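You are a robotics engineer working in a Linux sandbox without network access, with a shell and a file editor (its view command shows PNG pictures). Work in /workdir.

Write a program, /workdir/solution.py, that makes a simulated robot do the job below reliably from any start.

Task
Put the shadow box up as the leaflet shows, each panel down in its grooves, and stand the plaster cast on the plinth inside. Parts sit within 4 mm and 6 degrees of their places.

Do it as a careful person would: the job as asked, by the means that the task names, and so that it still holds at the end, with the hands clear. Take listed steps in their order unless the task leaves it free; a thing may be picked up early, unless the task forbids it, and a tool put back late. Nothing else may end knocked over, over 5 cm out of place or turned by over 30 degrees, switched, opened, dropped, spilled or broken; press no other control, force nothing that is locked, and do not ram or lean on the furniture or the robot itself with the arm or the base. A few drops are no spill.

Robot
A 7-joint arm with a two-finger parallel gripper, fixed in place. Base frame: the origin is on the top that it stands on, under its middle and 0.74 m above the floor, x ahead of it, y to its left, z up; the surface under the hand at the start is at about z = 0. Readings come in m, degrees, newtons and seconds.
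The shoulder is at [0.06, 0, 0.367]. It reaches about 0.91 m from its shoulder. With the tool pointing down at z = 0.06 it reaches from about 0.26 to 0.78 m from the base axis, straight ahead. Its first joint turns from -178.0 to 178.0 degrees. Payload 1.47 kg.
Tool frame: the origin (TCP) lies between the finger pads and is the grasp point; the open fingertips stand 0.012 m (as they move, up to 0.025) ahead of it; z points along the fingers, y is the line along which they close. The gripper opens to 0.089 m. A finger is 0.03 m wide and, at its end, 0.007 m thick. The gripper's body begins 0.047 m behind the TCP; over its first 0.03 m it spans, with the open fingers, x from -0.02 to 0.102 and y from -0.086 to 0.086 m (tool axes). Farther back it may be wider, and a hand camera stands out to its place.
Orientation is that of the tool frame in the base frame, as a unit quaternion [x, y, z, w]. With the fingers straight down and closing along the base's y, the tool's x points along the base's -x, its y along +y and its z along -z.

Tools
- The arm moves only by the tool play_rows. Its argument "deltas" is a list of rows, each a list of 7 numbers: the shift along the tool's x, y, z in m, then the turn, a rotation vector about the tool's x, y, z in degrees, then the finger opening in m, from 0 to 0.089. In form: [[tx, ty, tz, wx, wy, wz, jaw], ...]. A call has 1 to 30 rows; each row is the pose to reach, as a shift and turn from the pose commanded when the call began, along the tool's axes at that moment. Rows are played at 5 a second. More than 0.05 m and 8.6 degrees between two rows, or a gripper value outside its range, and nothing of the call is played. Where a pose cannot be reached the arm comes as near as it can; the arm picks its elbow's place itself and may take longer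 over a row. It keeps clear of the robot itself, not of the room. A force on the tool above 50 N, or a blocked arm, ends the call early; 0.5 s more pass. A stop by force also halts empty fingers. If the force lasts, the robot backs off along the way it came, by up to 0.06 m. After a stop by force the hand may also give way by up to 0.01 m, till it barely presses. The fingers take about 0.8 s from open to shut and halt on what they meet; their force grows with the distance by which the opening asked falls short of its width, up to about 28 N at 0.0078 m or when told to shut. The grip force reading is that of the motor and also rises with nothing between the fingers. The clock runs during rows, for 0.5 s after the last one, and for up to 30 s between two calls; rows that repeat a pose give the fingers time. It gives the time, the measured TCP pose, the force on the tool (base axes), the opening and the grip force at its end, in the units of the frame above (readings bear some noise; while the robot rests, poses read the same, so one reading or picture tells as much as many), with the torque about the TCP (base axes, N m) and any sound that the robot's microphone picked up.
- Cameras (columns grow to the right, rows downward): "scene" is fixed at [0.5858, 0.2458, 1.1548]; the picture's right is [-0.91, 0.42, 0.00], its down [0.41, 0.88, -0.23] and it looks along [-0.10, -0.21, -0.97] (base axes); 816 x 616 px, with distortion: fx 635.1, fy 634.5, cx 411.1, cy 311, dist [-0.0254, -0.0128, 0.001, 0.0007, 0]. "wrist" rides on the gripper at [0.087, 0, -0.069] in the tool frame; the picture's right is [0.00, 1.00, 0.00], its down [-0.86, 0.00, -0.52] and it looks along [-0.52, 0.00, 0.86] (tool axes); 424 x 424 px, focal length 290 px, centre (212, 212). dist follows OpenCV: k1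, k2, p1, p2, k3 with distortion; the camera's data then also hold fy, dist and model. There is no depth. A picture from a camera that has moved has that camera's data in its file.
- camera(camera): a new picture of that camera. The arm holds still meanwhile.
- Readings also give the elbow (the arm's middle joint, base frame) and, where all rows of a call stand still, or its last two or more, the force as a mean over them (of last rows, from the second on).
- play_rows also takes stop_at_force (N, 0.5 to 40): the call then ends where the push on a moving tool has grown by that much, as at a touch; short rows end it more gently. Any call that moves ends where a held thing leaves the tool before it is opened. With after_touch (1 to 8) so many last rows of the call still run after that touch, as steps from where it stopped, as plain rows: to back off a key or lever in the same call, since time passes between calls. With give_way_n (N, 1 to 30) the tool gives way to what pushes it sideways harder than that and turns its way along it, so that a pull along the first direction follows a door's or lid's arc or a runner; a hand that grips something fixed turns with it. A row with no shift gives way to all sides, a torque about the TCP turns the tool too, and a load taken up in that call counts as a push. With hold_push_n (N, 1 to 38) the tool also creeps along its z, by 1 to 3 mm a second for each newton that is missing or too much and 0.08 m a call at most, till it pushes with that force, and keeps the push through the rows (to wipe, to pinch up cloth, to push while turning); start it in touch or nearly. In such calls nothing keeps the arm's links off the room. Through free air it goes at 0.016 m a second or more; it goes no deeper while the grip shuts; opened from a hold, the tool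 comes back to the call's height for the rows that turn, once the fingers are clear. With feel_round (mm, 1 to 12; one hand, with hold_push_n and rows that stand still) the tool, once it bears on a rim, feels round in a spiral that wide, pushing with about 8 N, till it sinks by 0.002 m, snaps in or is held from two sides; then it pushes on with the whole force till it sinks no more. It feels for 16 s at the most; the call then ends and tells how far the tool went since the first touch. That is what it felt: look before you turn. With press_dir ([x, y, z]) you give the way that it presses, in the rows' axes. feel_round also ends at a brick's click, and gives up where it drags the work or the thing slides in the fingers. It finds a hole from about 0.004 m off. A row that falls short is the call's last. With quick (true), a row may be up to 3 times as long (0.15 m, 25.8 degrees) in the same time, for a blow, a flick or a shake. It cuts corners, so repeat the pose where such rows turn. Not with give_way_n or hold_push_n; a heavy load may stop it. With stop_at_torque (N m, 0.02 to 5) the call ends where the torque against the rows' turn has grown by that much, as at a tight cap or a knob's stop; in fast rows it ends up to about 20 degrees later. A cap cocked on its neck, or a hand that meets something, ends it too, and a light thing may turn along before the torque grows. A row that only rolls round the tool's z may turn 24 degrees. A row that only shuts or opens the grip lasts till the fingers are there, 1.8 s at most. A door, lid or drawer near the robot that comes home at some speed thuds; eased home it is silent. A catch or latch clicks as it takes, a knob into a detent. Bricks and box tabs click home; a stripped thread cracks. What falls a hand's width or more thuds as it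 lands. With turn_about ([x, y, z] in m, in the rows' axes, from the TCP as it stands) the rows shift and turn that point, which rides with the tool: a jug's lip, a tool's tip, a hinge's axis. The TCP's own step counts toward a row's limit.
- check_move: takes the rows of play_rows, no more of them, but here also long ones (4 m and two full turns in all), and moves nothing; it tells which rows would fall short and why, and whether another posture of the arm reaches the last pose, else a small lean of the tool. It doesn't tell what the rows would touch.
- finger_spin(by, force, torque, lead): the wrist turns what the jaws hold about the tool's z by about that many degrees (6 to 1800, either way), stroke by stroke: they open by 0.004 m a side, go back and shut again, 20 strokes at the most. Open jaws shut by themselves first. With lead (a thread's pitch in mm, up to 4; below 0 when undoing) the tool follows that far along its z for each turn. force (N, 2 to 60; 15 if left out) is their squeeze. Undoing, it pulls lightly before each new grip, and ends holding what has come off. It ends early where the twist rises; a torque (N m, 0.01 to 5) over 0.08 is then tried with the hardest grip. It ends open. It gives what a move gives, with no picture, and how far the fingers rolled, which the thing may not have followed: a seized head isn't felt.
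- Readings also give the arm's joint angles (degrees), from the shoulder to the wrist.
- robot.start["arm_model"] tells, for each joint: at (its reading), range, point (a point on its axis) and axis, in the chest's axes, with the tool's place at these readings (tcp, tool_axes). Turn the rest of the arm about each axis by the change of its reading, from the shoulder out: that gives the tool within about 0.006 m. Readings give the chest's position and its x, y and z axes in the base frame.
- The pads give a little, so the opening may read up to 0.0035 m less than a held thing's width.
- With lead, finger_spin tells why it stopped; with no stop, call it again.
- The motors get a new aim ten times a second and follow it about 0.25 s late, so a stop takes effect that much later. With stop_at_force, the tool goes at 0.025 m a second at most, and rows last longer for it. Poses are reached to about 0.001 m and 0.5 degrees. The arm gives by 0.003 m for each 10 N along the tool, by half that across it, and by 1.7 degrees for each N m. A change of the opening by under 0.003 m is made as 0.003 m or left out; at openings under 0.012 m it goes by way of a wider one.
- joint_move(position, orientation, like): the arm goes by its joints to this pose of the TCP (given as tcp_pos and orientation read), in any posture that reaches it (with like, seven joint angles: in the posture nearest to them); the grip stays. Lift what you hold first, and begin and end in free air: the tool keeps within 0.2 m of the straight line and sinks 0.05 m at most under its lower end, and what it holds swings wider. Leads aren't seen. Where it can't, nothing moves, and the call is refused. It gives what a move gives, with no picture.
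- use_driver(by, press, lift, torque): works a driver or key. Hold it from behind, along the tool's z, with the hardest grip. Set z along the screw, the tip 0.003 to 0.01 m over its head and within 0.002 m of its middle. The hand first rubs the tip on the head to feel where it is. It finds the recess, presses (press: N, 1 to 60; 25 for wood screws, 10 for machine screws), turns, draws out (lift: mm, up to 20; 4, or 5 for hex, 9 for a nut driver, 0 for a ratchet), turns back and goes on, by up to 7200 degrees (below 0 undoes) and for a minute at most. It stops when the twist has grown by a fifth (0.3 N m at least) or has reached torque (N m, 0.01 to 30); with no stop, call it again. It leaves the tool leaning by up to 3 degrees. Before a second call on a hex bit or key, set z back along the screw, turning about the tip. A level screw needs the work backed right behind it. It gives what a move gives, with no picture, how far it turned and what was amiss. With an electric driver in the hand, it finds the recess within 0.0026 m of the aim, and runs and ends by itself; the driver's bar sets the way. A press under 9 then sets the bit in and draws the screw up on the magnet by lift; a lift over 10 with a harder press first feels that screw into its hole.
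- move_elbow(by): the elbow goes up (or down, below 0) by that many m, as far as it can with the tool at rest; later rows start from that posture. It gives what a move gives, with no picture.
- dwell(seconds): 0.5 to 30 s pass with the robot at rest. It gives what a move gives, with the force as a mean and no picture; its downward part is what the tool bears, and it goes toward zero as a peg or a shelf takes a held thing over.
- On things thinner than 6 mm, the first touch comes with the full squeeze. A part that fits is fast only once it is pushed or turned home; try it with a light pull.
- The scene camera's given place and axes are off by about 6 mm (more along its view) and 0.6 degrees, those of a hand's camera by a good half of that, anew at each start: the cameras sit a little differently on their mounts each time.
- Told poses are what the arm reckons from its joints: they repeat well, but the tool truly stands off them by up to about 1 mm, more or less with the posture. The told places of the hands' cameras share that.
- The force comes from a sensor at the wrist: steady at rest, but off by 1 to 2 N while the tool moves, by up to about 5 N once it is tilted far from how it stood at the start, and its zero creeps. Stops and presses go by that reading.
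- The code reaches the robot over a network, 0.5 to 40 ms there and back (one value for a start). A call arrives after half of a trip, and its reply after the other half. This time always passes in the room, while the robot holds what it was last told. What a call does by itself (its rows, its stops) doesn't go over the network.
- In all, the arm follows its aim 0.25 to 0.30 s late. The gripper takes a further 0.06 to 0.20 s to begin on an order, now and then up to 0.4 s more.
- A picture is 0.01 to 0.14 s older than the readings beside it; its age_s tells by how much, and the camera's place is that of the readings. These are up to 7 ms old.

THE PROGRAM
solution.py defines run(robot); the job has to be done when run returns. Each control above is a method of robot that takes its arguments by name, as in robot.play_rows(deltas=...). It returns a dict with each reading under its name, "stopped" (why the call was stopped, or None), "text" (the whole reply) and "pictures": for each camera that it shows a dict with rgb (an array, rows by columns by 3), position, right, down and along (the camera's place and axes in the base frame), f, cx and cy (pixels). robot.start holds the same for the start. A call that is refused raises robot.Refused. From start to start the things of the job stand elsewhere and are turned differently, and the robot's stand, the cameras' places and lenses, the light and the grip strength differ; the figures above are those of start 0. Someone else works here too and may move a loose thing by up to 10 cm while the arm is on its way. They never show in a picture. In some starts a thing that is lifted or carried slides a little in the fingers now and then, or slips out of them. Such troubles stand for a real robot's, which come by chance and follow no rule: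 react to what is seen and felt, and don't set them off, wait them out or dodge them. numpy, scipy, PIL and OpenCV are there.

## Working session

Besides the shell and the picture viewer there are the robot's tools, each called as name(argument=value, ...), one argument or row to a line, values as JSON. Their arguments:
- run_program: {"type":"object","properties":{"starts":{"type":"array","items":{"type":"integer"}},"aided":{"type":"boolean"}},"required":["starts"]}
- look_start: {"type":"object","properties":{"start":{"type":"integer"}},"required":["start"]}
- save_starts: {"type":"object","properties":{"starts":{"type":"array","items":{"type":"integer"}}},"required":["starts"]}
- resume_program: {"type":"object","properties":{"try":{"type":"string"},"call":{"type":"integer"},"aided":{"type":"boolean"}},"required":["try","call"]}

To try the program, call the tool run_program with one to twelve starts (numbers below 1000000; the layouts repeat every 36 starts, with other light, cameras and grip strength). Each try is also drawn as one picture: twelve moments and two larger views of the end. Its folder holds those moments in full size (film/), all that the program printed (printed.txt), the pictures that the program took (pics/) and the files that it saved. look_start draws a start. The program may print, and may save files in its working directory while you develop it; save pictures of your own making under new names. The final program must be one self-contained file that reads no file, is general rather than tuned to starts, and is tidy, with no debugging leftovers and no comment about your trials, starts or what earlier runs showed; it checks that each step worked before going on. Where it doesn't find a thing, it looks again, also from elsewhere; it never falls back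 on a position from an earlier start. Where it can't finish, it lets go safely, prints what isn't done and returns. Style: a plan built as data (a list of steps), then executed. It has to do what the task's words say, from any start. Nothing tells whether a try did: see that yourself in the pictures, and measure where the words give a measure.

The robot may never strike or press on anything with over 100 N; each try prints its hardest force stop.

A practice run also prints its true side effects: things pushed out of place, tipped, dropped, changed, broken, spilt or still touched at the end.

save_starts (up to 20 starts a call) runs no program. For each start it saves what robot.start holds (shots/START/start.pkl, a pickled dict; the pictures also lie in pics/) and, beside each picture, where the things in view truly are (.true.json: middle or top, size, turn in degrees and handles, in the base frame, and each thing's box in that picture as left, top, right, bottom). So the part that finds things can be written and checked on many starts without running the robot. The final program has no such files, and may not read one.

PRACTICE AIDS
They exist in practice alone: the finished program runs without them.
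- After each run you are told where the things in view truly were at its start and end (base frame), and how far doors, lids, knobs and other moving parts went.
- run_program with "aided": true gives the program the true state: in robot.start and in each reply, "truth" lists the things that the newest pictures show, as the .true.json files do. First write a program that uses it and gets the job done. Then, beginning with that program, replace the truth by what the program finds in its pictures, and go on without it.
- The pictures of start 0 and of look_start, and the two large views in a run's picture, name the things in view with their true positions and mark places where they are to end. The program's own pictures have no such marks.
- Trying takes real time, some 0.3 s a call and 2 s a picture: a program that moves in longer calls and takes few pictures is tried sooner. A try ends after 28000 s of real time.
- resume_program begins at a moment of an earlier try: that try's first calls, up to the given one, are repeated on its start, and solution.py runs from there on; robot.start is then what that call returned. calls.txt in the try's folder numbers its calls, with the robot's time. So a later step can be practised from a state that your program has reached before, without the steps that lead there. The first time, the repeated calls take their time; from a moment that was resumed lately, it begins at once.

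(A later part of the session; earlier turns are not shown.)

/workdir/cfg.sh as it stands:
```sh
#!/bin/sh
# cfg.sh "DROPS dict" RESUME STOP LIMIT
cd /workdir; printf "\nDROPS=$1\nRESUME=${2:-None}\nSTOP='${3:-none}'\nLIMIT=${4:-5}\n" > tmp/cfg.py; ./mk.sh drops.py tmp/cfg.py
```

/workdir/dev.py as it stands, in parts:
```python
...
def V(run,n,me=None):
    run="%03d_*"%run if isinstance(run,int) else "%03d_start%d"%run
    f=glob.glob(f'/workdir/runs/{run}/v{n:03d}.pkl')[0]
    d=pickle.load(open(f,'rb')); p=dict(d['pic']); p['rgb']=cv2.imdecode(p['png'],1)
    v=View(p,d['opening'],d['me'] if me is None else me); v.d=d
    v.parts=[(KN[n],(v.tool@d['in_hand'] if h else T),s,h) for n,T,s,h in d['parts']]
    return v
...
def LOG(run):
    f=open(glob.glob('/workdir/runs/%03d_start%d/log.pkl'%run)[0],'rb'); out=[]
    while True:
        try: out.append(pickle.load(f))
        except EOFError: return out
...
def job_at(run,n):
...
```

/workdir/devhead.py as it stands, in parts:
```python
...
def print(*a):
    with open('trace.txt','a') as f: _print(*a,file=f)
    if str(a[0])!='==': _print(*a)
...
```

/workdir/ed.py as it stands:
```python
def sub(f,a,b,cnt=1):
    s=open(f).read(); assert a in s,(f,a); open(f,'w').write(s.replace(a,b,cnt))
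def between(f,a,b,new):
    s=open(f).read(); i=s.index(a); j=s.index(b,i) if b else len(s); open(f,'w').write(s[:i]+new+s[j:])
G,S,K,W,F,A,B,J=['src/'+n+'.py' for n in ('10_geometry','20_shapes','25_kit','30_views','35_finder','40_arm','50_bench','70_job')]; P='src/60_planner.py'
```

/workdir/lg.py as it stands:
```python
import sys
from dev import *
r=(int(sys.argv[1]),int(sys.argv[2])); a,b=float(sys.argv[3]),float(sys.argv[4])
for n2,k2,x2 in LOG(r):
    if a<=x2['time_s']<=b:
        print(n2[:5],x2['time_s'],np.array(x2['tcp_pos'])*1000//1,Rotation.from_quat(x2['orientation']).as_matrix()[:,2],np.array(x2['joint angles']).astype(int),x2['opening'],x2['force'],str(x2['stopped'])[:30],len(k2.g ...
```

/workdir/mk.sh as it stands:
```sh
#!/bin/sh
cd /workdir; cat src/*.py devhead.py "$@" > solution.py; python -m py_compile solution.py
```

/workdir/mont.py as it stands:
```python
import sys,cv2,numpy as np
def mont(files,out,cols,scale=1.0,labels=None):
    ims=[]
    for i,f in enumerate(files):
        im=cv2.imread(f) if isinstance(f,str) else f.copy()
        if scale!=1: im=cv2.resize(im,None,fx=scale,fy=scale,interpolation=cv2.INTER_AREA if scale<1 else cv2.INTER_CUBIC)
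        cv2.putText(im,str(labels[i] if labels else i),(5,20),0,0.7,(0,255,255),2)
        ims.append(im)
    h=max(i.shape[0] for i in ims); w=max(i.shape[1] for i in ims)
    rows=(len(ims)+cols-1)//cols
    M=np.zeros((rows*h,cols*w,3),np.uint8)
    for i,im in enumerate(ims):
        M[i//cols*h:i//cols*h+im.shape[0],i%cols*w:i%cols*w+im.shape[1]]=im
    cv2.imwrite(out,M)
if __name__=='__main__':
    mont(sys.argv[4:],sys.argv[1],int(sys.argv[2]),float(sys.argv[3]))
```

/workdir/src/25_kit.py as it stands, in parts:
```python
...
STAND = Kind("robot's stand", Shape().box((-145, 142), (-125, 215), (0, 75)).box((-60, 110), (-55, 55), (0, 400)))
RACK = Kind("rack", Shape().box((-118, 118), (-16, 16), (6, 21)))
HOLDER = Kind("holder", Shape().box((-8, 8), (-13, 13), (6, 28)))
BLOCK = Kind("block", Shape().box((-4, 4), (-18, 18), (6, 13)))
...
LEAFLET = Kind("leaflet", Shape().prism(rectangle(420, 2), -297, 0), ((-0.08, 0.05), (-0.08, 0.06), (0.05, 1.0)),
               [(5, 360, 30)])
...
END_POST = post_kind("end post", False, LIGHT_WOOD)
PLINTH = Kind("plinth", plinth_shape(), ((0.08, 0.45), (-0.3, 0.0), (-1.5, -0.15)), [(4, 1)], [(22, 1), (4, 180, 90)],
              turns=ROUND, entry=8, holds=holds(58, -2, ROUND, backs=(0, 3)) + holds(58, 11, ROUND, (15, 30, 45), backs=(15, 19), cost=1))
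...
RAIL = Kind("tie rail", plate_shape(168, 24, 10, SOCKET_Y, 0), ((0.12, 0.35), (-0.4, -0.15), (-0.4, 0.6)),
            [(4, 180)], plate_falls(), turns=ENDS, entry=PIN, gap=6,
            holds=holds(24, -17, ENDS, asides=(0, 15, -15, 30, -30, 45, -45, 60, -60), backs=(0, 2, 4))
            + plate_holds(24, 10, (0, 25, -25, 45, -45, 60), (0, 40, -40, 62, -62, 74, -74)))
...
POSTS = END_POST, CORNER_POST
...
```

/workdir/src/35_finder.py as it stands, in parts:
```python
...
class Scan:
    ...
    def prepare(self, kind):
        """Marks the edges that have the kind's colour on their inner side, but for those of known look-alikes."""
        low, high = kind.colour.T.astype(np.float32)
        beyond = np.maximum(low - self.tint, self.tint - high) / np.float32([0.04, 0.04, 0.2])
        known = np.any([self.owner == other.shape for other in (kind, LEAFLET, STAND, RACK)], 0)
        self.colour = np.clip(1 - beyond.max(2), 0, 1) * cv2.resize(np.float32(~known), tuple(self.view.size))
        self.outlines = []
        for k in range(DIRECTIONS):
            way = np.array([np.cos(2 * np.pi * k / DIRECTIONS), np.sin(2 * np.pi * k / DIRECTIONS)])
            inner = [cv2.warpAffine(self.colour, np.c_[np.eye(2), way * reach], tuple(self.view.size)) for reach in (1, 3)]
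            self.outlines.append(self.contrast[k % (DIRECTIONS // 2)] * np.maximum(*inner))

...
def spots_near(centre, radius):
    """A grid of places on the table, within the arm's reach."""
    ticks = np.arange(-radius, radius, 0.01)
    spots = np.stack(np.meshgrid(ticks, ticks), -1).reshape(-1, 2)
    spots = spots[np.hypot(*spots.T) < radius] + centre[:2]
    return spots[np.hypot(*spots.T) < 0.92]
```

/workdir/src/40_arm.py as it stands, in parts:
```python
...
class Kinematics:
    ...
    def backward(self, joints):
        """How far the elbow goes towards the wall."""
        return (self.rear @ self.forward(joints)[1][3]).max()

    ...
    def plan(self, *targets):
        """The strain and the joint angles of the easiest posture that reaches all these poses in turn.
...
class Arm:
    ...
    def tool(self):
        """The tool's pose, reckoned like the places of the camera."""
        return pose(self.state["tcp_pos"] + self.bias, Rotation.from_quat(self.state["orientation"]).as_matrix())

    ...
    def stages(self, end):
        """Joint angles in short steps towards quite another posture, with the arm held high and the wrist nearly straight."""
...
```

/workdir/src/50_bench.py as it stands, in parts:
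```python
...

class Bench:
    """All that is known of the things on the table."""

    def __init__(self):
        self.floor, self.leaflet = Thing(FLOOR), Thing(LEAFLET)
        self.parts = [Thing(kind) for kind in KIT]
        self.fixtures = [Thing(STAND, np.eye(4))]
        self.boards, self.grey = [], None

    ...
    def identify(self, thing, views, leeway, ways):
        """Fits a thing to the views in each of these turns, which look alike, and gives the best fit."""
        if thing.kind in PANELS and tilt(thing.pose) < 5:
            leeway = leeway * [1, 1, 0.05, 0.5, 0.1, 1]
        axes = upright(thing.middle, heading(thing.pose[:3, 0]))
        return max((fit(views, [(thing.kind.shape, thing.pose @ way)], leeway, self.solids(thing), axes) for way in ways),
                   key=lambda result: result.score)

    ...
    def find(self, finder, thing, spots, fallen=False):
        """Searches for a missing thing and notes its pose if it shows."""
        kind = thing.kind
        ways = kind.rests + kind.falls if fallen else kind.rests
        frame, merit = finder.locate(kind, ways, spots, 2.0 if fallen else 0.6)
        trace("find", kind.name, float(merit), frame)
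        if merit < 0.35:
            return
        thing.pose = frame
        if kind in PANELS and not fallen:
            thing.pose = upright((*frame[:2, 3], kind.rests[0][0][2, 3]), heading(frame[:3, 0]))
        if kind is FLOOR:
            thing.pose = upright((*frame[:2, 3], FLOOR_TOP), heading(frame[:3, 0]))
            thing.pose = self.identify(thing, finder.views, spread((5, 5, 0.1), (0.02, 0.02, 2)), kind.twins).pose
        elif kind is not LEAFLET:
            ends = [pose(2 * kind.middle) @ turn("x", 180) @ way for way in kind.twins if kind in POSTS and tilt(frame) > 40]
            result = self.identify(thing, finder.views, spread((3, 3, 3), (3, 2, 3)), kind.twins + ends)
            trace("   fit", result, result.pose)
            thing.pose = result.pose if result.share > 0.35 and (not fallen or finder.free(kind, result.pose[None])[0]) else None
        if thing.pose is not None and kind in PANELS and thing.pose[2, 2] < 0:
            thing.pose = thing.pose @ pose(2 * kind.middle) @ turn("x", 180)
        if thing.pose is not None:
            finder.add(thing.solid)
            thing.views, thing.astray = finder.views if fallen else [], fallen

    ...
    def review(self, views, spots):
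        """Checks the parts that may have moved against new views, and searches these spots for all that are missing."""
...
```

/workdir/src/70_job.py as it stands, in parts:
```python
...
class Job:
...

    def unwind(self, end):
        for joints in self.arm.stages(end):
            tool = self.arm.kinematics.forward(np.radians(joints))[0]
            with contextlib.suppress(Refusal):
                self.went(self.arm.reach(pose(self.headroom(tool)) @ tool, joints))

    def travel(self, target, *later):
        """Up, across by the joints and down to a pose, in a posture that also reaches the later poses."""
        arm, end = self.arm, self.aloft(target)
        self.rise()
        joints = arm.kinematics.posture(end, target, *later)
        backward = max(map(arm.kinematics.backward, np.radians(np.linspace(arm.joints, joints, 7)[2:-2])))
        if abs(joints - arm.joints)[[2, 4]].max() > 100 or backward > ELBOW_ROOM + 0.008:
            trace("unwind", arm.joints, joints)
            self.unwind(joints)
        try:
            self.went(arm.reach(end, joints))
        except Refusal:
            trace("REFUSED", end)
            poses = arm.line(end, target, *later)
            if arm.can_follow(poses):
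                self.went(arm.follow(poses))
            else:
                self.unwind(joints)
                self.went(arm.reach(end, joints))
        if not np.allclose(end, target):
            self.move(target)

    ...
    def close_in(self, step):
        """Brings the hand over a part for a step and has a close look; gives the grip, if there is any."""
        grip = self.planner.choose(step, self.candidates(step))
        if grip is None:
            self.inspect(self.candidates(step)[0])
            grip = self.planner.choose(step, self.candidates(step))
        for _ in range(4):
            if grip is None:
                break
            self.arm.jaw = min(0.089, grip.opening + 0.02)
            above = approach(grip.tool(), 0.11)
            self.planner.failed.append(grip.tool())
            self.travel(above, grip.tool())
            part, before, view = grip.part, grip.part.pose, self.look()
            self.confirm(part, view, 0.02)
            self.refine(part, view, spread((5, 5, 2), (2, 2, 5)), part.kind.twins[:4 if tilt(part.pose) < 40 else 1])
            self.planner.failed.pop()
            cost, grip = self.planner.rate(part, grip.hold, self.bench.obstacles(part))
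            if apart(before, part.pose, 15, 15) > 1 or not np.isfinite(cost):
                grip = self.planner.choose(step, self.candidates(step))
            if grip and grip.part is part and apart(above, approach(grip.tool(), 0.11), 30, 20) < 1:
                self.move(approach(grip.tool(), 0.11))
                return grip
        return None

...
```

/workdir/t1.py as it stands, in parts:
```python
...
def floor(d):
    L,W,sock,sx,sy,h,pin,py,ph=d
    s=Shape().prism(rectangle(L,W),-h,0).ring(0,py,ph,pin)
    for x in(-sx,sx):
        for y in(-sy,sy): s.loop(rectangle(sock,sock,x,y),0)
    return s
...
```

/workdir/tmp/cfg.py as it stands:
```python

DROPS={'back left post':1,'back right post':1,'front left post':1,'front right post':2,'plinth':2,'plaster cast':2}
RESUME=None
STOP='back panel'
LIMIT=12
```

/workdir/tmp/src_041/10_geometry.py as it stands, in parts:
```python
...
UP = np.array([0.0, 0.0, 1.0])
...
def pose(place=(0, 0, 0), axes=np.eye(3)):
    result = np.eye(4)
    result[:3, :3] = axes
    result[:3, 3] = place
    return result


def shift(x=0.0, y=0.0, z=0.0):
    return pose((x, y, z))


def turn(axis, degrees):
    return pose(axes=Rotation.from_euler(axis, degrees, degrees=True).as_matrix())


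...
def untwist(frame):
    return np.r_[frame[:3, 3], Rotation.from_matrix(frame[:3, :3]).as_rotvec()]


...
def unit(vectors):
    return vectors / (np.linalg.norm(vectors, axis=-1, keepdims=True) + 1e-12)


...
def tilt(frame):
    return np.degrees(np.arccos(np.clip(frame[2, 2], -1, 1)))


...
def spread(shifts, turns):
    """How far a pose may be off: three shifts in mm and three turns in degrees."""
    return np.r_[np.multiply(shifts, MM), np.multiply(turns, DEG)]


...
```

View /workdir/runs/050_start336/film.png

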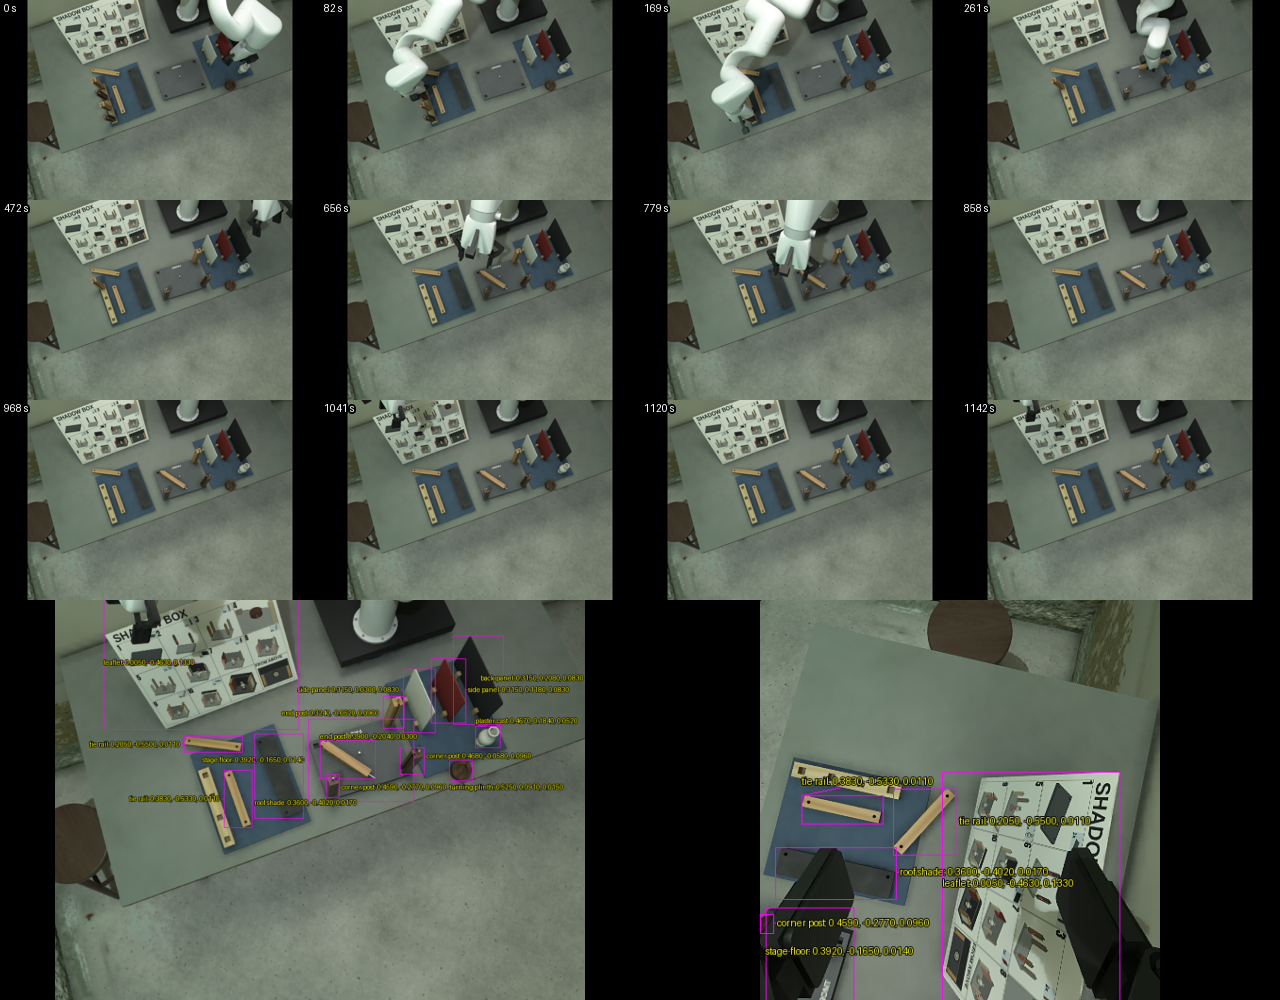

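```bash
cd /workdir; python lg.py 50 336 425 458; python lg.py 50 336 525 532; sed -n '/DROP back right post/,$p' runs/050_start337/trace.txt | grep -v "review\|^==\|held:\|ways\|built" | cut -c1-130 | head -36
```

```text
joint 429.1 [325. -28. 266.] [-0.02 -0.38 -0.93] [ 10 -34   0 158 -24  63 116] 0.0604 [-0.3, 0.5, 0.0] None 0
play_ 429.8 [325. -28. 253.] [-0.02 -0.37 -0.93] [  9 -32   0 160 -24  60 117] 0.0604 [-0.3, 0.7, 0.0] None 1
play_ 431.4 [325. -28. 252.] [-0.02 -0.38 -0.93] [ 10 -33   0 160 -24  60 116] 0.0604 [-0.3, 0.5, 0.0] None 1
play_ 432.6 [325. -33. 196.] [-0.02 -0.38 -0.93] [  6 -24   0 164 -30  47 122] 0.0404 [-0.1, 0.7, -0.1] None 3
play_ 433.6 [324. -34. 197.] [-0.02 -0.38 -0.93] [  6 -24   0 165 -29  47 121] 0.0404 [-0.2, 0.6, 0.0] None 1
play_ 436.4 [323. -53. 149.] [-0.02 -0.38 -0.93] [  0 -14   0 166 -40  35 127] 0.0404 [-0.2, 0.7, 0.1] None 11
play_ 437.7 [323. -53. 149.] [-0.01 -0.38 -0.93] [  0 -14   0 166 -40  35 127] 0.024 [-0.5, 0.6, 0.1] None 2
play_ 439.1 [324. -53. 179.] [-0.01 -0.38 -0.93] [  2 -21   0 166 -34  42 121] 0.024 [0.0, 0.5, -0.6] None 4
play_ 440.9 [323. -53. 373.] [-0.02 -0.38 -0.93] [  9 -41  -1 146 -22  80 105] 0.024 [-0.3, 0.8, -0.8] None 5
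joint 444.0 [306. -52. 357.] [ 0.32 -0.18 -0.93] [ -5 -68   0 164  -8  64  24] 0.024 [0.1, 0.8, -0.9] the arm was blocked (upper arm 0
play_ 444.9 [306. -52. 374.] [ 0.32 -0.17 -0.93] [ -5 -68   0 161  -8  66  24] 0.024 [-0.1, 0.9, -0.9] None 1
joint 446.8 [587. -92. 515.] [ 0.75 -0.18 -0.64] [ -9 -20   0 130  -8  20  24] 0.024 [-0.5, 1.1, -0.4] None 0
joint 448.4 [586. -94. 516.] [ 0.74 -0.22 -0.63] [ -9 -20   0 130 -15  20  64] 0.024 [-0.4, 1.2, -0.7] None 0
joint 449.1 [586. -94. 516.] [ 0.74 -0.22 -0.63] [ -9 -20   0 130 -15  20  64] 0.024 [-0.4, 1.1, -0.6] None 0
joint 450.7 [586. -95. 516.] [ 0.74 -0.25 -0.62] [-10 -20   0 130 -21  20 103] 0.024 [-0.5, 1.1, -0.7] None 0
joint 452.6 [323. -53. 374.] [-0.01 -0.38 -0.93] [  7 -41   0 146 -22  80 104] 0.024 [-0.1, 0.6, -0.5] None 0
play_ 454.1 [323. -53. 209.] [-0.02 -0.38 -0.93] [  3 -27   0 165 -30  49 117] 0.024 [0.0, 0.6, -0.6] None 5
play_ 457.4 [324. -53. 151.] [-0.02 -0.38 -0.93] [  0 -14   1 166 -39  35 126] 0.024 [-0.7, 0.7, 0.7] stopped in row 14: the force o 16
play_ 526.0 [ 317. -275.  207.] [ 0.01 -0.02 -1.  ] [-51  -7   4 147   0  39 135] 0.006 [-0.6, -0.9, 11.4] None 2
play_ 527.0 [ 315. -272.  266.] [ 0. -0. -1.] [-54 -14   7 142   2  51 133] 0.0888 [0.0, 0.6, 0.0] None 2
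play_ 531.8 [ 213. -385.  456.] [ 0.28 -0.5  -0.82] [-38 -42 -25 142 -23  43   9] 0.0888 [-0.3, 1.3, -0.2] None 20
DROP back right post 22 25 0.0
  t170 v25 LOST: time_s: 170.2; tcp_pos: [0.3736, 0.2242, 0.2002]; orientation: [-0.676, 0.713, -0.129, -0.137]; force: [0.3, -0.3
back right post: the corner post slipped out of the fingers
  t178 v28 find: corner post 0.5122 [ 367.05 225.71 41.04 6.96 -105.04 -127.62]
  t178 v28    fit: share 0.75 sup 102 [ 365.03 222.1 44.46 8.01 -100.39 -128.61]
  t194 v35 find: corner post 0.4887 [ 721.41 -167.33 177.75 -0.33 0.54 48.92]
  t194 v35    fit: share 0.42 sup 129 [ 716.25 -166.29 181.14 -3.02 0.27 136.93]
  t194 v35 choose: 0.7630 [ 0. 0. -20. 180. 0. 0.] 0.0400 True
  t206 v36 still: share 0.26 sup 113 [-1.24 -5.71 -0.13 0.26 0.01 -3.66]
back right post: the corner post has been moved
  t215 v39 find: corner post 0.2635 [ 731.31 -164.59 171.59 -1.07 0.27 24.33]
  t231 v46 find: corner post 0.4230 [662.19 504.17 145.42 22.11 -17.5 -47.95]
  t231 v46    fit: share 0.26 sup 60 [668.07 506.54 147.92 16.8 -14.7 -50.72]
  t251 v54 find: corner post 1.1677 [409.7 70.54 32.18 90.04 14.64 10.05]
  t251 v54    fit: share 0.78 sup 201 [409.43 70.32 30.38 57.79 76.89 -57.22]
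  t251 v54 choose: 14.6974 [ -15. 0. -110. 127.28 0. 127.28] 0.0400 False
  t264 v55 still: share 0.66 sup 129 [ 0.65 -0.25 1.21 -0.59 0.08 -0. ]
  t264 v55 pick: share 0.72 sup 291 [ 2.62 -0.47 -0.61 -0.52 -0.46 -0.67]
  t266 v56 still: share 0.74 sup 137 [ 0.8 0.35 -8.32 -0.07 0.41 -0.02]
back right post: the corner post has been moved
  t275 v59 find: corner post 0.6503 [404.21 86.89 51.45 74.28 14.47 9.28]
  t275 v59    fit: share 0.67 sup 136 [405.65 86.73 46.13 48.51 68.74 -62.17]
  t275 v59 choose: 13.4546 [-24.25 0. -16. 155.88 0. 90. ] 0.0400 True
  t283 v60 still: share 0.35 sup 115 [ 0.67 -0.37 1.84 0.4 0.2 -0.12]
  t283 v60 pick: share 0.57 sup 248 [ 8.19 -0.49 -3.8 0.43 4.56 0.11]
  t283 v60 choose: 14.7613 [-19. 0. -50. 127.28 0. 127.28] 0.0400 False
  t288 v61 still: share 0.52 sup 154 [ 0.64 -0.62 2.51 -0.2 0.18 0.01]
  t288 v61 pick: share 0.50 sup 396 [ 3.17 -0.07 4.43 -0.3 2.08 0.5 ]
  t291 v62 still: share 0.50 sup 165 [ 0.22 0.34 -0.03 0.04 0.3 -0.03]
  t291 v62 pick: share 0.50 sup 561 [ 3.25 0.1 1.61 0.09 2.1 -0.17]
  t297 v62 grip: 0.0241 [0.2, 0.1, 0.2]
  t298 v62 lift: 0.0241 0.4000
  t298 v62 berth: 4.9483 [ 348.98 -134.4 11.9 46.72 80.93 -46.72] 97
  t298 v62 JOINTS:
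  t308 v62 set down: [-0.97  0.33 -0.75]
  t311 v62 choose: 10.0527 [-20.78 0. -18. 155.88 0. 90. ] 0.0400 True
```

```bash
cd /workdir; export OMP_NUM_THREADS=1 OPENBLAS_NUM_THREADS=1; python - <<'EOF'
from dev import *
L=LOG((50,336))
for n,k,s in L:
    if n=='joint_move' and 440<s['time_s']<445: print(k,s['joint angles'],s['elbow']); K=k
j,v=job_at((50,336),63); kin=j.arm.kinematics
b=j.bench; across = unit(np.cross(UP, b.boards[0][0][:3, 3] - b.boards[1][0][:3, 3])); kin.rear=-np.sign(across@b.floor.middle)*across[None]; print(kin.rear)
T=pose(K['position'],Rotation.from_quat(K['orientation']).as_matrix())
for pull in (0,0.03,0.06,0.1):
    s,p=kin.plan(shift(pull)@T); print(pull,s,np.degrees(p[0]),kin.backward(p[0]))
    s,p=kin.plan(shift(pull)@T,shift(z=-0.16)@T); print('   ',s,np.degrees(p[0]),np.degrees(p[1]),kin.backward(p[0]))
print(kin.backward(np.radians(K['like'])))
# how often does the reached posture differ from the asked one?
import glob
for d in sorted(glob.glob('runs/04[6-9]_start*')+glob.glob('runs/050_start*')):
    r,s=int(d[5:8]),int(d.split('start')[1])
    for n,k,st in LOG((r,s)):
        if n=='joint_move' and abs(np.array(k['like'])-st['joint angles']).max()>25: print(r,s,st['time_s'],np.round(k['like']),np.round(st['joint angles']))
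EOF
```

```text
{'position': [0.3239753286114072, -0.050920482408909194, 0.37397668218732794], 'orientation': [0.7079147719005061, 0.6804053564580034, 0.1365549325664583, -0.13136961985208676], 'like': [-29.70390157120908, -35.56619344555438, 1.1263456437795416, 141.35432747550868, 20.18321434798375, 84.74098992990635, -120.34202709713989]} [-5.7, -68.5, 0.7, 164.9, -8.5, 64.1, 24.7] [-0.1919, 0.026, 0.523]
[[-1.   -0.01  0.  ]]
0 0.1863147252085135 [ -29.71  -35.72    1.1   141.44   20.17   84.8  -120.3 ] 0.05054028003996439
    0.2590198028885213 [ -29.71  -35.72    1.1   141.44   20.17   84.8  -120.3 ] [ -27.75  -23.05    2.6   159.66   25.88   55.25 -130.28] 0.05054028003996439
0.03 0.20245289389290622 [ -27.61  -29.99    1.68  137.69   20.93   82.1  -118.65] 0.028418411796890808
    0.2363524898671573 [ -27.61  -29.99    1.68  137.69   20.93   82.1  -118.65] [ -26.65  -23.05    1.48  159.7    25.41   55.07 -129.9 ] 0.028418411796890808
0.06 0.2214949741260968 [ -26.2   -24.35    2.49  133.54   21.59   80.   -117.25] 0.004266676522890728
    0.22694330407535868 [ -26.2   -24.35    2.49  133.54   21.59   80.   -117.25] [ -26.19  -23.05    1.01  159.71   25.21   55.   -129.73] 0.004266676522890728
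0.1 0.25535866462503837 [ -25.48  -16.96    4.18  127.4    22.29   78.03 -115.59] -0.029752115921861184
    0.25535866462503837 [ -25.48  -16.96    4.18  127.4    22.29   78.03 -115.59] [ -26.58  -23.06    1.4   159.7    25.37   55.06 -129.86] -0.029752115921861184
0.04989654517858192
46 282 298.0 [-94.   0.  54. 105.  32.  82. 102.] [-141.    1.  101.  105.   31.   81.  103.]
46 282 300.7 [-40.   0.   0. 105.  32.  82. 102.] [-141.    1.  101.  105.   31.   81.  103.]
47 312 4.9 [ 24.   0. -58. 105.  49.  92. 132.] [  76.    0. -110.  105.   50.   92.  132.]
47 312 7.8 [-34.   0.   0. 105.  49.  92. 132.] [  76.    0. -110.  105.   50.   92.  132.]
49 330 214.8 [ -14.   -0.    2.  126.   12.   65. -138.] [ -45.    0.   32.  126.   12.   65. -138.]
50 336 444.0 [ -30.  -36.    1.  141.   20.   85. -120.] [ -6. -68.   1. 165.  -8.  64.  25.]
50 337 345.4 [-22.   0.  59. 105.   6. 106. 125.] [-76.  -0. 114. 105.   6. 106. 125.]
50 337 348.4 [ 37.   0.   0. 105.   6. 106. 125.] [-76.  -0. 114. 105.   6. 106. 125.]
50 337 518.5 [-38.   0.  52. 105.  16.  88. -72.] [-78.   1.  92. 105.  16.  87. -72.]
50 337 521.1 [ 13.   0.   0. 105.  16.  88. -72.] [-43.   0.  57. 105.  16.  88. -72.]
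```

```bash
cd /workdir; python - <<'EOF'
from ed import *
sub(F,"""        known = np.any([self.owner == other.shape for other in (kind, LEAFLET, STAND, RACK)], 0)
""","""        known = np.any([self.owner == other.shape for other in (kind, LEAFLET, STAND, *(WOODEN if kind in WOODEN else ()))], 0)
""")
sub(K,"KIT = [","WOODEN = *POSTS, RAIL, PLINTH, RACK, HOLDER, BLOCK\nKIT = [")
sub(B,'''class Bench:''','''def likenesses(thing):
    """The turns of a thing that look much the same; a post that lies may also be the other way round."""
    kind = thing.kind
    return kind.twins + [pose(2 * kind.middle) @ turn("x", 180) @ way for way in kind.twins if kind in POSTS and tilt(thing.pose) > 40]


class Bench:''')
sub(B,'''            ends = [pose(2 * kind.middle) @ turn("x", 180) @ way for way in kind.twins if kind in POSTS and tilt(frame) > 40]
''','')
sub(B,"kind.twins + ends)","likenesses(thing))")
sub(J,"part.kind.twins[:4 if tilt(part.pose) < 40 else 1])","likenesses(part))")
sub(J,'''    def unwind(self, end):
        for joints in self.arm.stages(end):
''','''    def pass_through(self, postures):
        for joints in postures:
''')
sub(J,'''            self.unwind(joints)
        try:''','''            self.pass_through(arm.stages(joints))
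        elif abs(joints - arm.joints)[6] > 120 and max(arm.aim[2, 2], end[2, 2]) > -0.98:
            self.pass_through(np.linspace(arm.joints, joints, 4)[1:-1])
        try:''')
sub(J,"self.unwind(joints)","self.pass_through(arm.stages(joints))")
EOF
export OMP_NUM_THREADS=1 OPENBLAS_NUM_THREADS=1; python - <<'EOF'
from dev import *
import dev,time
dev.trace=lambda *a:a[0]!='review' and print(' ',*[ (untwist(x)/U if isinstance(x,np.ndarray) and x.shape==(4,4) else '%.2f %d'%(x.share,x.sought) if isinstance(x,Fit) else x) for x in a])
for s,n in ((336,73),(336,84),(336,95),(336,45),(337,26)):
    print(s,n)
    j,v=job_at((50,s),n); b=j.bench
    views=[V((50,s),k) for k in (n,n+1,n+2)]
    print([(t['name'],t['centre'],t['tilt']) for t in views[1].d['truth'] if 'post' in t['name'] and t['tilt']>5])
    b.review(views,spots_near(views[1].tool[:3,3],0.35))
# ends
j,v=job_at((50,336),48); p=[p for p in j.bench.parts if p.kind is END_POST and tilt(p.pose)>40][0]
views=[V((50,336),k) for k in (45,46,47,48)]
for vs in (views[:3],views[3:],views):
  print([round(j.bench.identify(p,vs,spread((5,5,2),(2,2,5)),[w]).score) for w in likenesses(p)])
EOF
```

```text
336 73
[('end post', [0.39, -0.204, 0.03], 90)]
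  find end post 1.42467735931467 [ 448.55 -159.88   30.69   56.41   93.94   97.49]
     fit 0.91 113 [ 449.31 -160.83   30.16 -107.7   -30.54 -103.98]
336 84
[('end post', [0.39, -0.204, 0.03], 90)]
  find end post 0.954917744976415 [ 451.79 -162.88   32.23   51.17   95.43   93.92]
     fit 0.81 97 [ 447.68 -161.16   26.42   51.21   99.7    92.66]
336 95
[('end post', [0.39, -0.204, 0.03], 90)]
  find end post 0.8969642739097903 [ 414.44 -205.57  132.51   35.45   41.99  122.82]
     fit 0.53 76 [ 322.14 -248.84   23.09  129.89  -59.99  -34.85]
336 45
[('end post', [0.361, -0.487, 0.018], 90)]
  find end post 1.7723891020792575 [ 440.4  -491.75   13.56   73.13   64.75   71.99]
     fit 0.86 164 [ 288.67 -483.29   17.23    0.2   -89.71   -3.57]
337 26
[('corner post', [0.389, 0.141, 0.03], 90)]
  find corner post 0.5430703557925264 [404.83  82.74  32.21  88.61  18.71   6.09]
     fit 0.66 118 [362.68 226.13  33.43 -76.74  67.15  87.84]
[63, 62, 51, 48, 58, 72, 71, 56]
[76, 76, 75, 46, 85, 86, 86, 55]
[104, 99, 99, 55, 112, 119, 120, 75]
```

```bash
cd /workdir; ./cfg.sh "{'back left post':1,'back right post':1,'front left post':1,'front right post':1,'plinth':3,'plaster cast':2}" None "back panel" 8
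```

```text
(no output)
```

run_program(
  starts=[339,340,341,342],
  aided=true,
)

```text
start 339: the program crashed; ended at 200 s after 118 calls; force stops 0; side effects: stage post0 is still touched; picture: runs/051_start339/film.png
truly, at the start (base frame, m): stage floor middle [0.315, -0.252, 0.014], turned -170.0 degrees; corner post middle [0.477, -0.635, 0.099], turned 91.0 degrees; corner post middle [0.347, -0.636, 0.099], turned 91.0 degrees; end post middle [0.412, -0.636, 0.099], turned 91.0 degrees; end post middle [0.282, -0.637, 0.099], turned 91.0 degrees; back panel middle [0.317, 0.163, 0.083], turned -176.0 degrees; side panel middle [0.324, 0.073, 0.083], turned -176.0 degrees; side panel middle [0.331, -0.016, 0.083], turned -176.0 degrees; tie rail middle [0.19, -0.584, 0.009], turned 96.0 degrees; tie rail middle [0.336, -0.525, 0.011], turned -170.0 degrees; roof shade middle [0.355, -0.442, 0.017], turned -179.0 degrees; turning plinth middle [0.497, 0.025, 0.017], turned -32.0 degrees; plaster cast middle [0.503, 0.195, 0.052], turned -46.0 degrees; leaflet middle [-0.003, -0.391, 0.133], turned 91.0 degrees; parts board middle [0.356, -0.532, 0.011], turned 91.0 degrees
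truly, at the end (base frame, m): stage floor middle [0.315, -0.252, 0.014], turned -170.0 degrees; corner post middle [0.476, -0.634, 0.222], turned 90.0 degrees; corner post middle [0.436, -0.303, 0.096], turned -170.0 degrees; end post middle [0.412, -0.636, 0.099], turned 91.0 degrees; end post middle [0.282, -0.637, 0.099], turned 91.0 degrees; back panel middle [0.317, 0.163, 0.083], turned -176.0 degrees; side panel middle [0.324, 0.073, 0.083], turned -176.0 degrees; side panel middle [0.331, -0.016, 0.083], turned -176.0 degrees; tie rail middle [0.19, -0.584, 0.009], turned 96.0 degrees; tie rail middle [0.336, -0.525, 0.011], turned -170.0 degrees; roof shade middle [0.355, -0.442, 0.017], turned -179.0 degrees; turning plinth middle [0.497, 0.025, 0.017], turned -32.0 degrees; plaster cast middle [0.503, 0.195, 0.052], turned -46.0 degrees; parts board middle [0.356, -0.532, 0.011], turned 91.0 degrees
DROP back left post 14 17 0.0
back left post: the corner post slipped out of the fingers
Traceback (most recent call last):
  File "solution.py", line 2156, in run
    try: job.work()
         ~~~~~~~~^^
  File "solution.py", line 2024, in work
    self.tackle(step)
    ~~~~~~~~~~~^^^^^^
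  File "solution.py", line 2130, in _t
    _tackle(job,step)
    ~~~~~~~^^^^^^^^^^
  File "solution.py", line 2012, in tackle
    self.seat(step)
    ~~~~~~~~~^^^^^^
  File "solution.py", line 2120, in _drop_seat
    arm.state=arm.robot.play_rows(deltas=[[*map(float,s[:3]),*np.degrees(s[3:]).tolist(),0.0 if i+k<n else w] for i,s in enumerate(steps)]); arm.aim=arm.tool
              ~~~~~~~~~~~~~~~~~~~^^^^^^^^^^^^^^^^^^^^^^^^^^^^^^^^^^^^^^^^^^^^^^^^^^^^^^^^^^^^^^^^^^^^^^^^^^^^^^^^^^^^^^^^^^^^^^^^^^^^^^^^^^
  File "solution.py", line 2087, in f
    x=getattr(s.r,n)(**k)
Refused: row 1 steps farther than a row can; nothing moved

start 340: the program ran to its end; ended at 669 s after 408 calls; force stops 0; side effects: none; picture: runs/051_start340/film.png
truly, at the start (base frame, m): stage floor middle [0.357, -0.14, 0.014], turned 1.0 degrees; corner post middle [0.5, -0.54, 0.099], turned 99.0 degrees; corner post middle [0.372, -0.561, 0.099], turned 99.0 degrees; end post middle [0.436, -0.55, 0.099], turned 99.0 degrees; end post middle [0.307, -0.571, 0.099], turned 99.0 degrees; back panel middle [0.318, 0.239, 0.083], turned -176.0 degrees; side panel middle [0.323, 0.15, 0.083], turned -176.0 degrees; side panel middle [0.329, 0.06, 0.083], turned -176.0 degrees; tie rail middle [0.391, -0.495, 0.011], turned -171.0 degrees; tie rail middle [0.386, -0.426, 0.011], turned -176.0 degrees; roof shade middle [0.35, -0.368, 0.017], turned -171.0 degrees; turning plinth middle [0.495, 0.271, 0.017], turned 27.0 degrees; plaster cast middle [0.444, 0.139, 0.052], turned 93.0 degrees; leaflet middle [-0.029, -0.384, 0.133], turned 84.0 degrees; parts board middle [0.364, -0.457, 0.011], turned 99.0 degrees
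truly, at the end (base frame, m): stage floor middle [0.357, -0.14, 0.014], turned 1.0 degrees; corner post middle [0.465, -0.065, 0.096], turned -88.0 degrees; corner post middle [0.246, -0.071, 0.096], turned 2.0 degrees; end post middle [0.249, -0.215, 0.096], turned -178.0 degrees; end post middle [0.469, -0.209, 0.096], turned -178.0 degrees; back panel middle [0.318, 0.239, 0.083], turned -176.0 degrees; side panel middle [0.323, 0.15, 0.083], turned -176.0 degrees; side panel middle [0.329, 0.06, 0.083], turned -176.0 degrees; tie rail middle [0.391, -0.495, 0.011], turned -171.0 degrees; tie rail middle [0.386, -0.426, 0.011], turned -176.0 degrees; roof shade middle [0.348, -0.359, 0.017], turned -169.0 degrees; turning plinth middle [0.358, -0.152, 0.029], turned 122.0 degrees; plaster cast middle [0.358, -0.151, 0.08], turned 74.0 degrees; parts board middle [0.364, -0.457, 0.011], turned 99.0 degrees
DROP back left post 14 40 0.0
back left post: the corner post slipped out of the fingers
DROP back right post 8 27 0.0
back right post: the corner post slipped out of the fingers
DROP front left post 15 18 0.0
front left post: the end post slipped out of the fingers
DROP front right post 9 18 0.0
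front right post: the end post slipped out of the fingers
DROP plinth 17 25 0.0
plinth: the plinth slipped out of the fingers
DROP plinth 22 23 0.0
plinth: the plinth slipped out of the fingers
DROP plinth 36 37 0.0
plinth: the plinth slipped out of the fingers
DROP plaster cast 18 21 0.0
plaster cast: the cast slipped out of the fingers
DROP plaster cast 19 21 0.0
plaster cast: the cast slipped out of the fingers
enough at back panel

start 341: the program ran to its end; ended at 806 s after 488 calls; force stops 0; side effects: none; picture: runs/051_start341/film.png
truly, at the start (base frame, m): stage floor middle [0.416, 0.06, 0.014], turned 40.0 degrees; corner post middle [0.79, -0.121, 0.099], turned 135.0 degrees; corner post middle [0.698, -0.213, 0.099], turned 135.0 degrees; end post middle [0.744, -0.167, 0.099], turned 135.0 degrees; end post middle [0.652, -0.259, 0.099], turned 135.0 degrees; back panel middle [0.138, 0.348, 0.083], turned -140.0 degrees; side panel middle [0.196, 0.279, 0.083], turned -140.0 degrees; side panel middle [0.254, 0.21, 0.083], turned -140.0 degrees; tie rail middle [0.731, -0.123, 0.011], turned 44.0 degrees; tie rail middle [0.572, -0.296, 0.011], turned -31.0 degrees; roof shade middle [0.568, -0.069, 0.017], turned -135.0 degrees; turning plinth middle [0.347, 0.364, 0.017], turned 48.0 degrees; plaster cast middle [0.139, 0.514, 0.023], turned 32.0 degrees; parts board middle [0.225, 0.306, 0.014], turned 130.0 degrees
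truly, at the end (base frame, m): stage floor middle [0.416, 0.06, 0.014], turned 39.0 degrees; corner post middle [0.455, 0.186, 0.096], turned -51.0 degrees; corner post middle [0.285, 0.046, 0.096], turned 40.0 degrees; end post middle [0.546, 0.074, 0.096], turned -139.0 degrees; end post middle [0.376, -0.066, 0.096], turned -140.0 degrees; back panel middle [0.138, 0.348, 0.083], turned -140.0 degrees; side panel middle [0.196, 0.279, 0.083], turned -140.0 degrees; side panel middle [0.254, 0.21, 0.083], turned -140.0 degrees; tie rail middle [0.731, -0.123, 0.011], turned 44.0 degrees; tie rail middle [0.572, -0.298, 0.01], turned -29.0 degrees; roof shade middle [0.573, -0.074, 0.017], turned -140.0 degrees; turning plinth middle [0.423, 0.051, 0.029], turned 141.0 degrees; plaster cast middle [0.451, 0.097, 0.041], turned -106.0 degrees; parts board middle [0.225, 0.306, 0.014], turned 130.0 degrees
DROP back left post 11 40 0.0
back left post: the corner post slipped out of the fingers
DROP back right post 0 29 0.0
back right post: the corner post slipped out of the fingers
DROP front left post 4 16 0.0
front left post: the end post slipped out of the fingers
DROP front right post 11 15 0.0
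front right post: the end post slipped out of the fingers
DROP plinth 0 29 0.0
plinth: the plinth slipped out of the fingers
DROP plinth 13 43 0.0
plinth: the plinth slipped out of the fingers
DROP plinth 33 42 0.0
plinth: the plinth slipped out of the fingers
DROP plaster cast 3 31 0.0
plaster cast: the cast slipped out of the fingers
DROP plaster cast 25 29 0.0
plaster cast: the cast slipped out of the fingers
enough at plaster cast

start 342: the program ran to its end; ended at 359 s after 238 calls; force stops 0; side effects: none; picture: runs/051_start342/film.png
truly, at the start (base frame, m): stage floor middle [0.423, 0.098, 0.014], turned 159.0 degrees; corner post middle [0.815, -0.123, 0.099], turned 133.0 degrees; corner post middle [0.72, -0.211, 0.099], turned 133.0 degrees; end post middle [0.767, -0.167, 0.099], turned 133.0 degrees; end post middle [0.672, -0.255, 0.099], turned 133.0 degrees; back panel middle [0.118, 0.365, 0.083], turned -140.0 degrees; side panel middle [0.176, 0.296, 0.083], turned -140.0 degrees; side panel middle [0.234, 0.227, 0.083], turned -140.0 degrees; tie rail middle [0.613, -0.289, 0.011], turned -41.0 degrees; tie rail middle [0.69, -0.127, 0.011], turned 10.0 degrees; roof shade middle [0.595, -0.062, 0.017], turned -137.0 degrees; turning plinth middle [0.291, 0.379, 0.017], turned 178.0 degrees; plaster cast middle [0.229, 0.463, 0.052], turned 110.0 degrees; leaflet middle [0.383, -0.32, 0.133], turned 138.0 degrees; parts board middle [0.656, -0.128, 0.011], turned 133.0 degrees
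truly, at the end (base frame, m): stage floor middle [0.423, 0.098, 0.014], turned 159.0 degrees; corner post middle [0.489, -0.09, 0.012], turned 133.0 degrees; corner post middle [0.499, -0.009, 0.096], turned 159.0 degrees; end post middle [0.767, -0.167, 0.099], turned 133.0 degrees; end post middle [0.672, -0.256, 0.099], turned 133.0 degrees; back panel middle [0.118, 0.365, 0.083], turned -140.0 degrees; side panel middle [0.176, 0.296, 0.083], turned -140.0 degrees; side panel middle [0.234, 0.227, 0.083], turned -140.0 degrees; tie rail middle [0.613, -0.289, 0.011], turned -41.0 degrees; tie rail middle [0.69, -0.127, 0.011], turned 10.0 degrees; roof shade middle [0.601, -0.068, 0.017], turned -143.0 degrees; turning plinth middle [0.291, 0.379, 0.017], turned 178.0 degrees; plaster cast middle [0.229, 0.463, 0.052], turned 110.0 degrees
DROP back left post 5 15 0.0
back left post: the corner post slipped out of the fingers
DROP back right post 9 33 0.0
back right post: the corner post slipped out of the fingers
back right post: there is no way to take the corner post
back right post: there is no way to take the corner post
back right post: the corner post has been moved
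enough at back right post
```

```bash
cd /workdir && ./mk.sh && wc -l src/*.py solution.py && cat mk.sh devhead.py && ls runs | tail -12
```

```text
    85 src/10_geometry.py
   192 src/20_shapes.py
   209 src/25_kit.py
   258 src/30_views.py
   161 src/35_finder.py
   223 src/40_arm.py
   184 src/50_bench.py
   210 src/60_planner.py
   525 src/70_job.py
  2095 solution.py
  4142 total
#!/bin/sh
cd /workdir; cat src/*.py devhead.py "$@" > solution.py; python -m py_compile solution.py


import pickle
np.set_printoptions(precision=2,suppress=True,linewidth=200)
_U=spread((1,1,1),(1,1,1))
_N=[0]; _ARM=[None]
def trace(tag,*a):
    out=[]
    for x in a:
        if isinstance(x,Fit): out.append('share %.2f sup %d'%(x.share,x.sought))
        elif isinstance(x,np.ndarray) and x.shape==(4,4): out.append(str(untwist(x)/_U).replace('  ',' ').replace('  ',' ').replace('  ',' '))
        elif isinstance(x,float): out.append('%.4f'%x)
        else: out.append(str(x).replace('\n','; ')[:330])
    with open('trace.txt','a') as f: _print('  t%.0f v%d %s:'%(_ARM[0].state['time_s'] if _ARM[0] else 0,_N[0]-1,tag),*out,file=f)
import builtins; _print=builtins.print
def print(*a):
    with open('trace.txt','a') as f: _print(*a,file=f)
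    if str(a[0])!='==': _print(*a)
_init=Arm.__init__
def _i(self,robot): _init(self,_Rob(robot)); _ARM[0]=self
Arm.__init__=_i
def _look(self):
    r=self.robot.camera(camera="wrist"); p=r["pictures"]["wrist"]
    v=View(p,self.opening,self.mount_error); ch=v.tool[:3,3]-self.tool[:3,3]; self.bias,self.aim=self.bias+ch,pose(ch)@self.aim
    q={k:w for k,w in p.items() if k!='rgb'}; q['png']=cv2.imencode('.png',np.asarray(p['rgb']))[1]
    J=_JOB[0]
    pickle.dump(dict(pic=q,opening=self.opening,me=self.mount_error.copy(),truth=r.get('truth'),t=self.state['time_s'],
        parts=[(a.kind.name,a.pose,a.step is not None,a is J.held) for a in J.bench.others()],grey=J.bench.grey,boards=J.bench.boards,in_hand=J.in_hand),open('v%03d.pkl'%_N[0],'wb')); _N[0]+=1
    T=r.get('truth')
    if T and J.held:
        k=J.held.kind; P=v.tool@J.in_hand; c=apply(P,(k.skin.max(0)+k.skin.min(0))/2)
        t=min(T,key=lambda t:np.linalg.norm(c-t['centre'])); trace('TRUTH',t['name'],(apply(inv(v.tool),t['centre'])-apply(inv(v.tool),c))/MM,t['tilt'])
    return v
Arm.look=_look
_LOG=[]
class _Rob:
    def __init__(s,r): s.r=r; s.start=r.start; s.Refused=r.Refused
    def __getattr__(s,n):
        def f(**k):
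            x=getattr(s.r,n)(**k)
            if n!='camera':
                _LOG.append((n,k,{a:b for a,b in x.items() if a not in('pictures','truth')})); pickle.dump(_LOG[-1],open('log.pkl','ab'))
            return x
        return f

_JOB=[None]; _ji=Job.__init__
def _j(self,robot): _ji(self,robot); _JOB[0]=self
Job.__init__=_j
049_start330
049_start331
049_start332
049_start333
050_start335
050_start336
050_start337
050_start338
051_start339
051_start340
051_start341
051_start342
```

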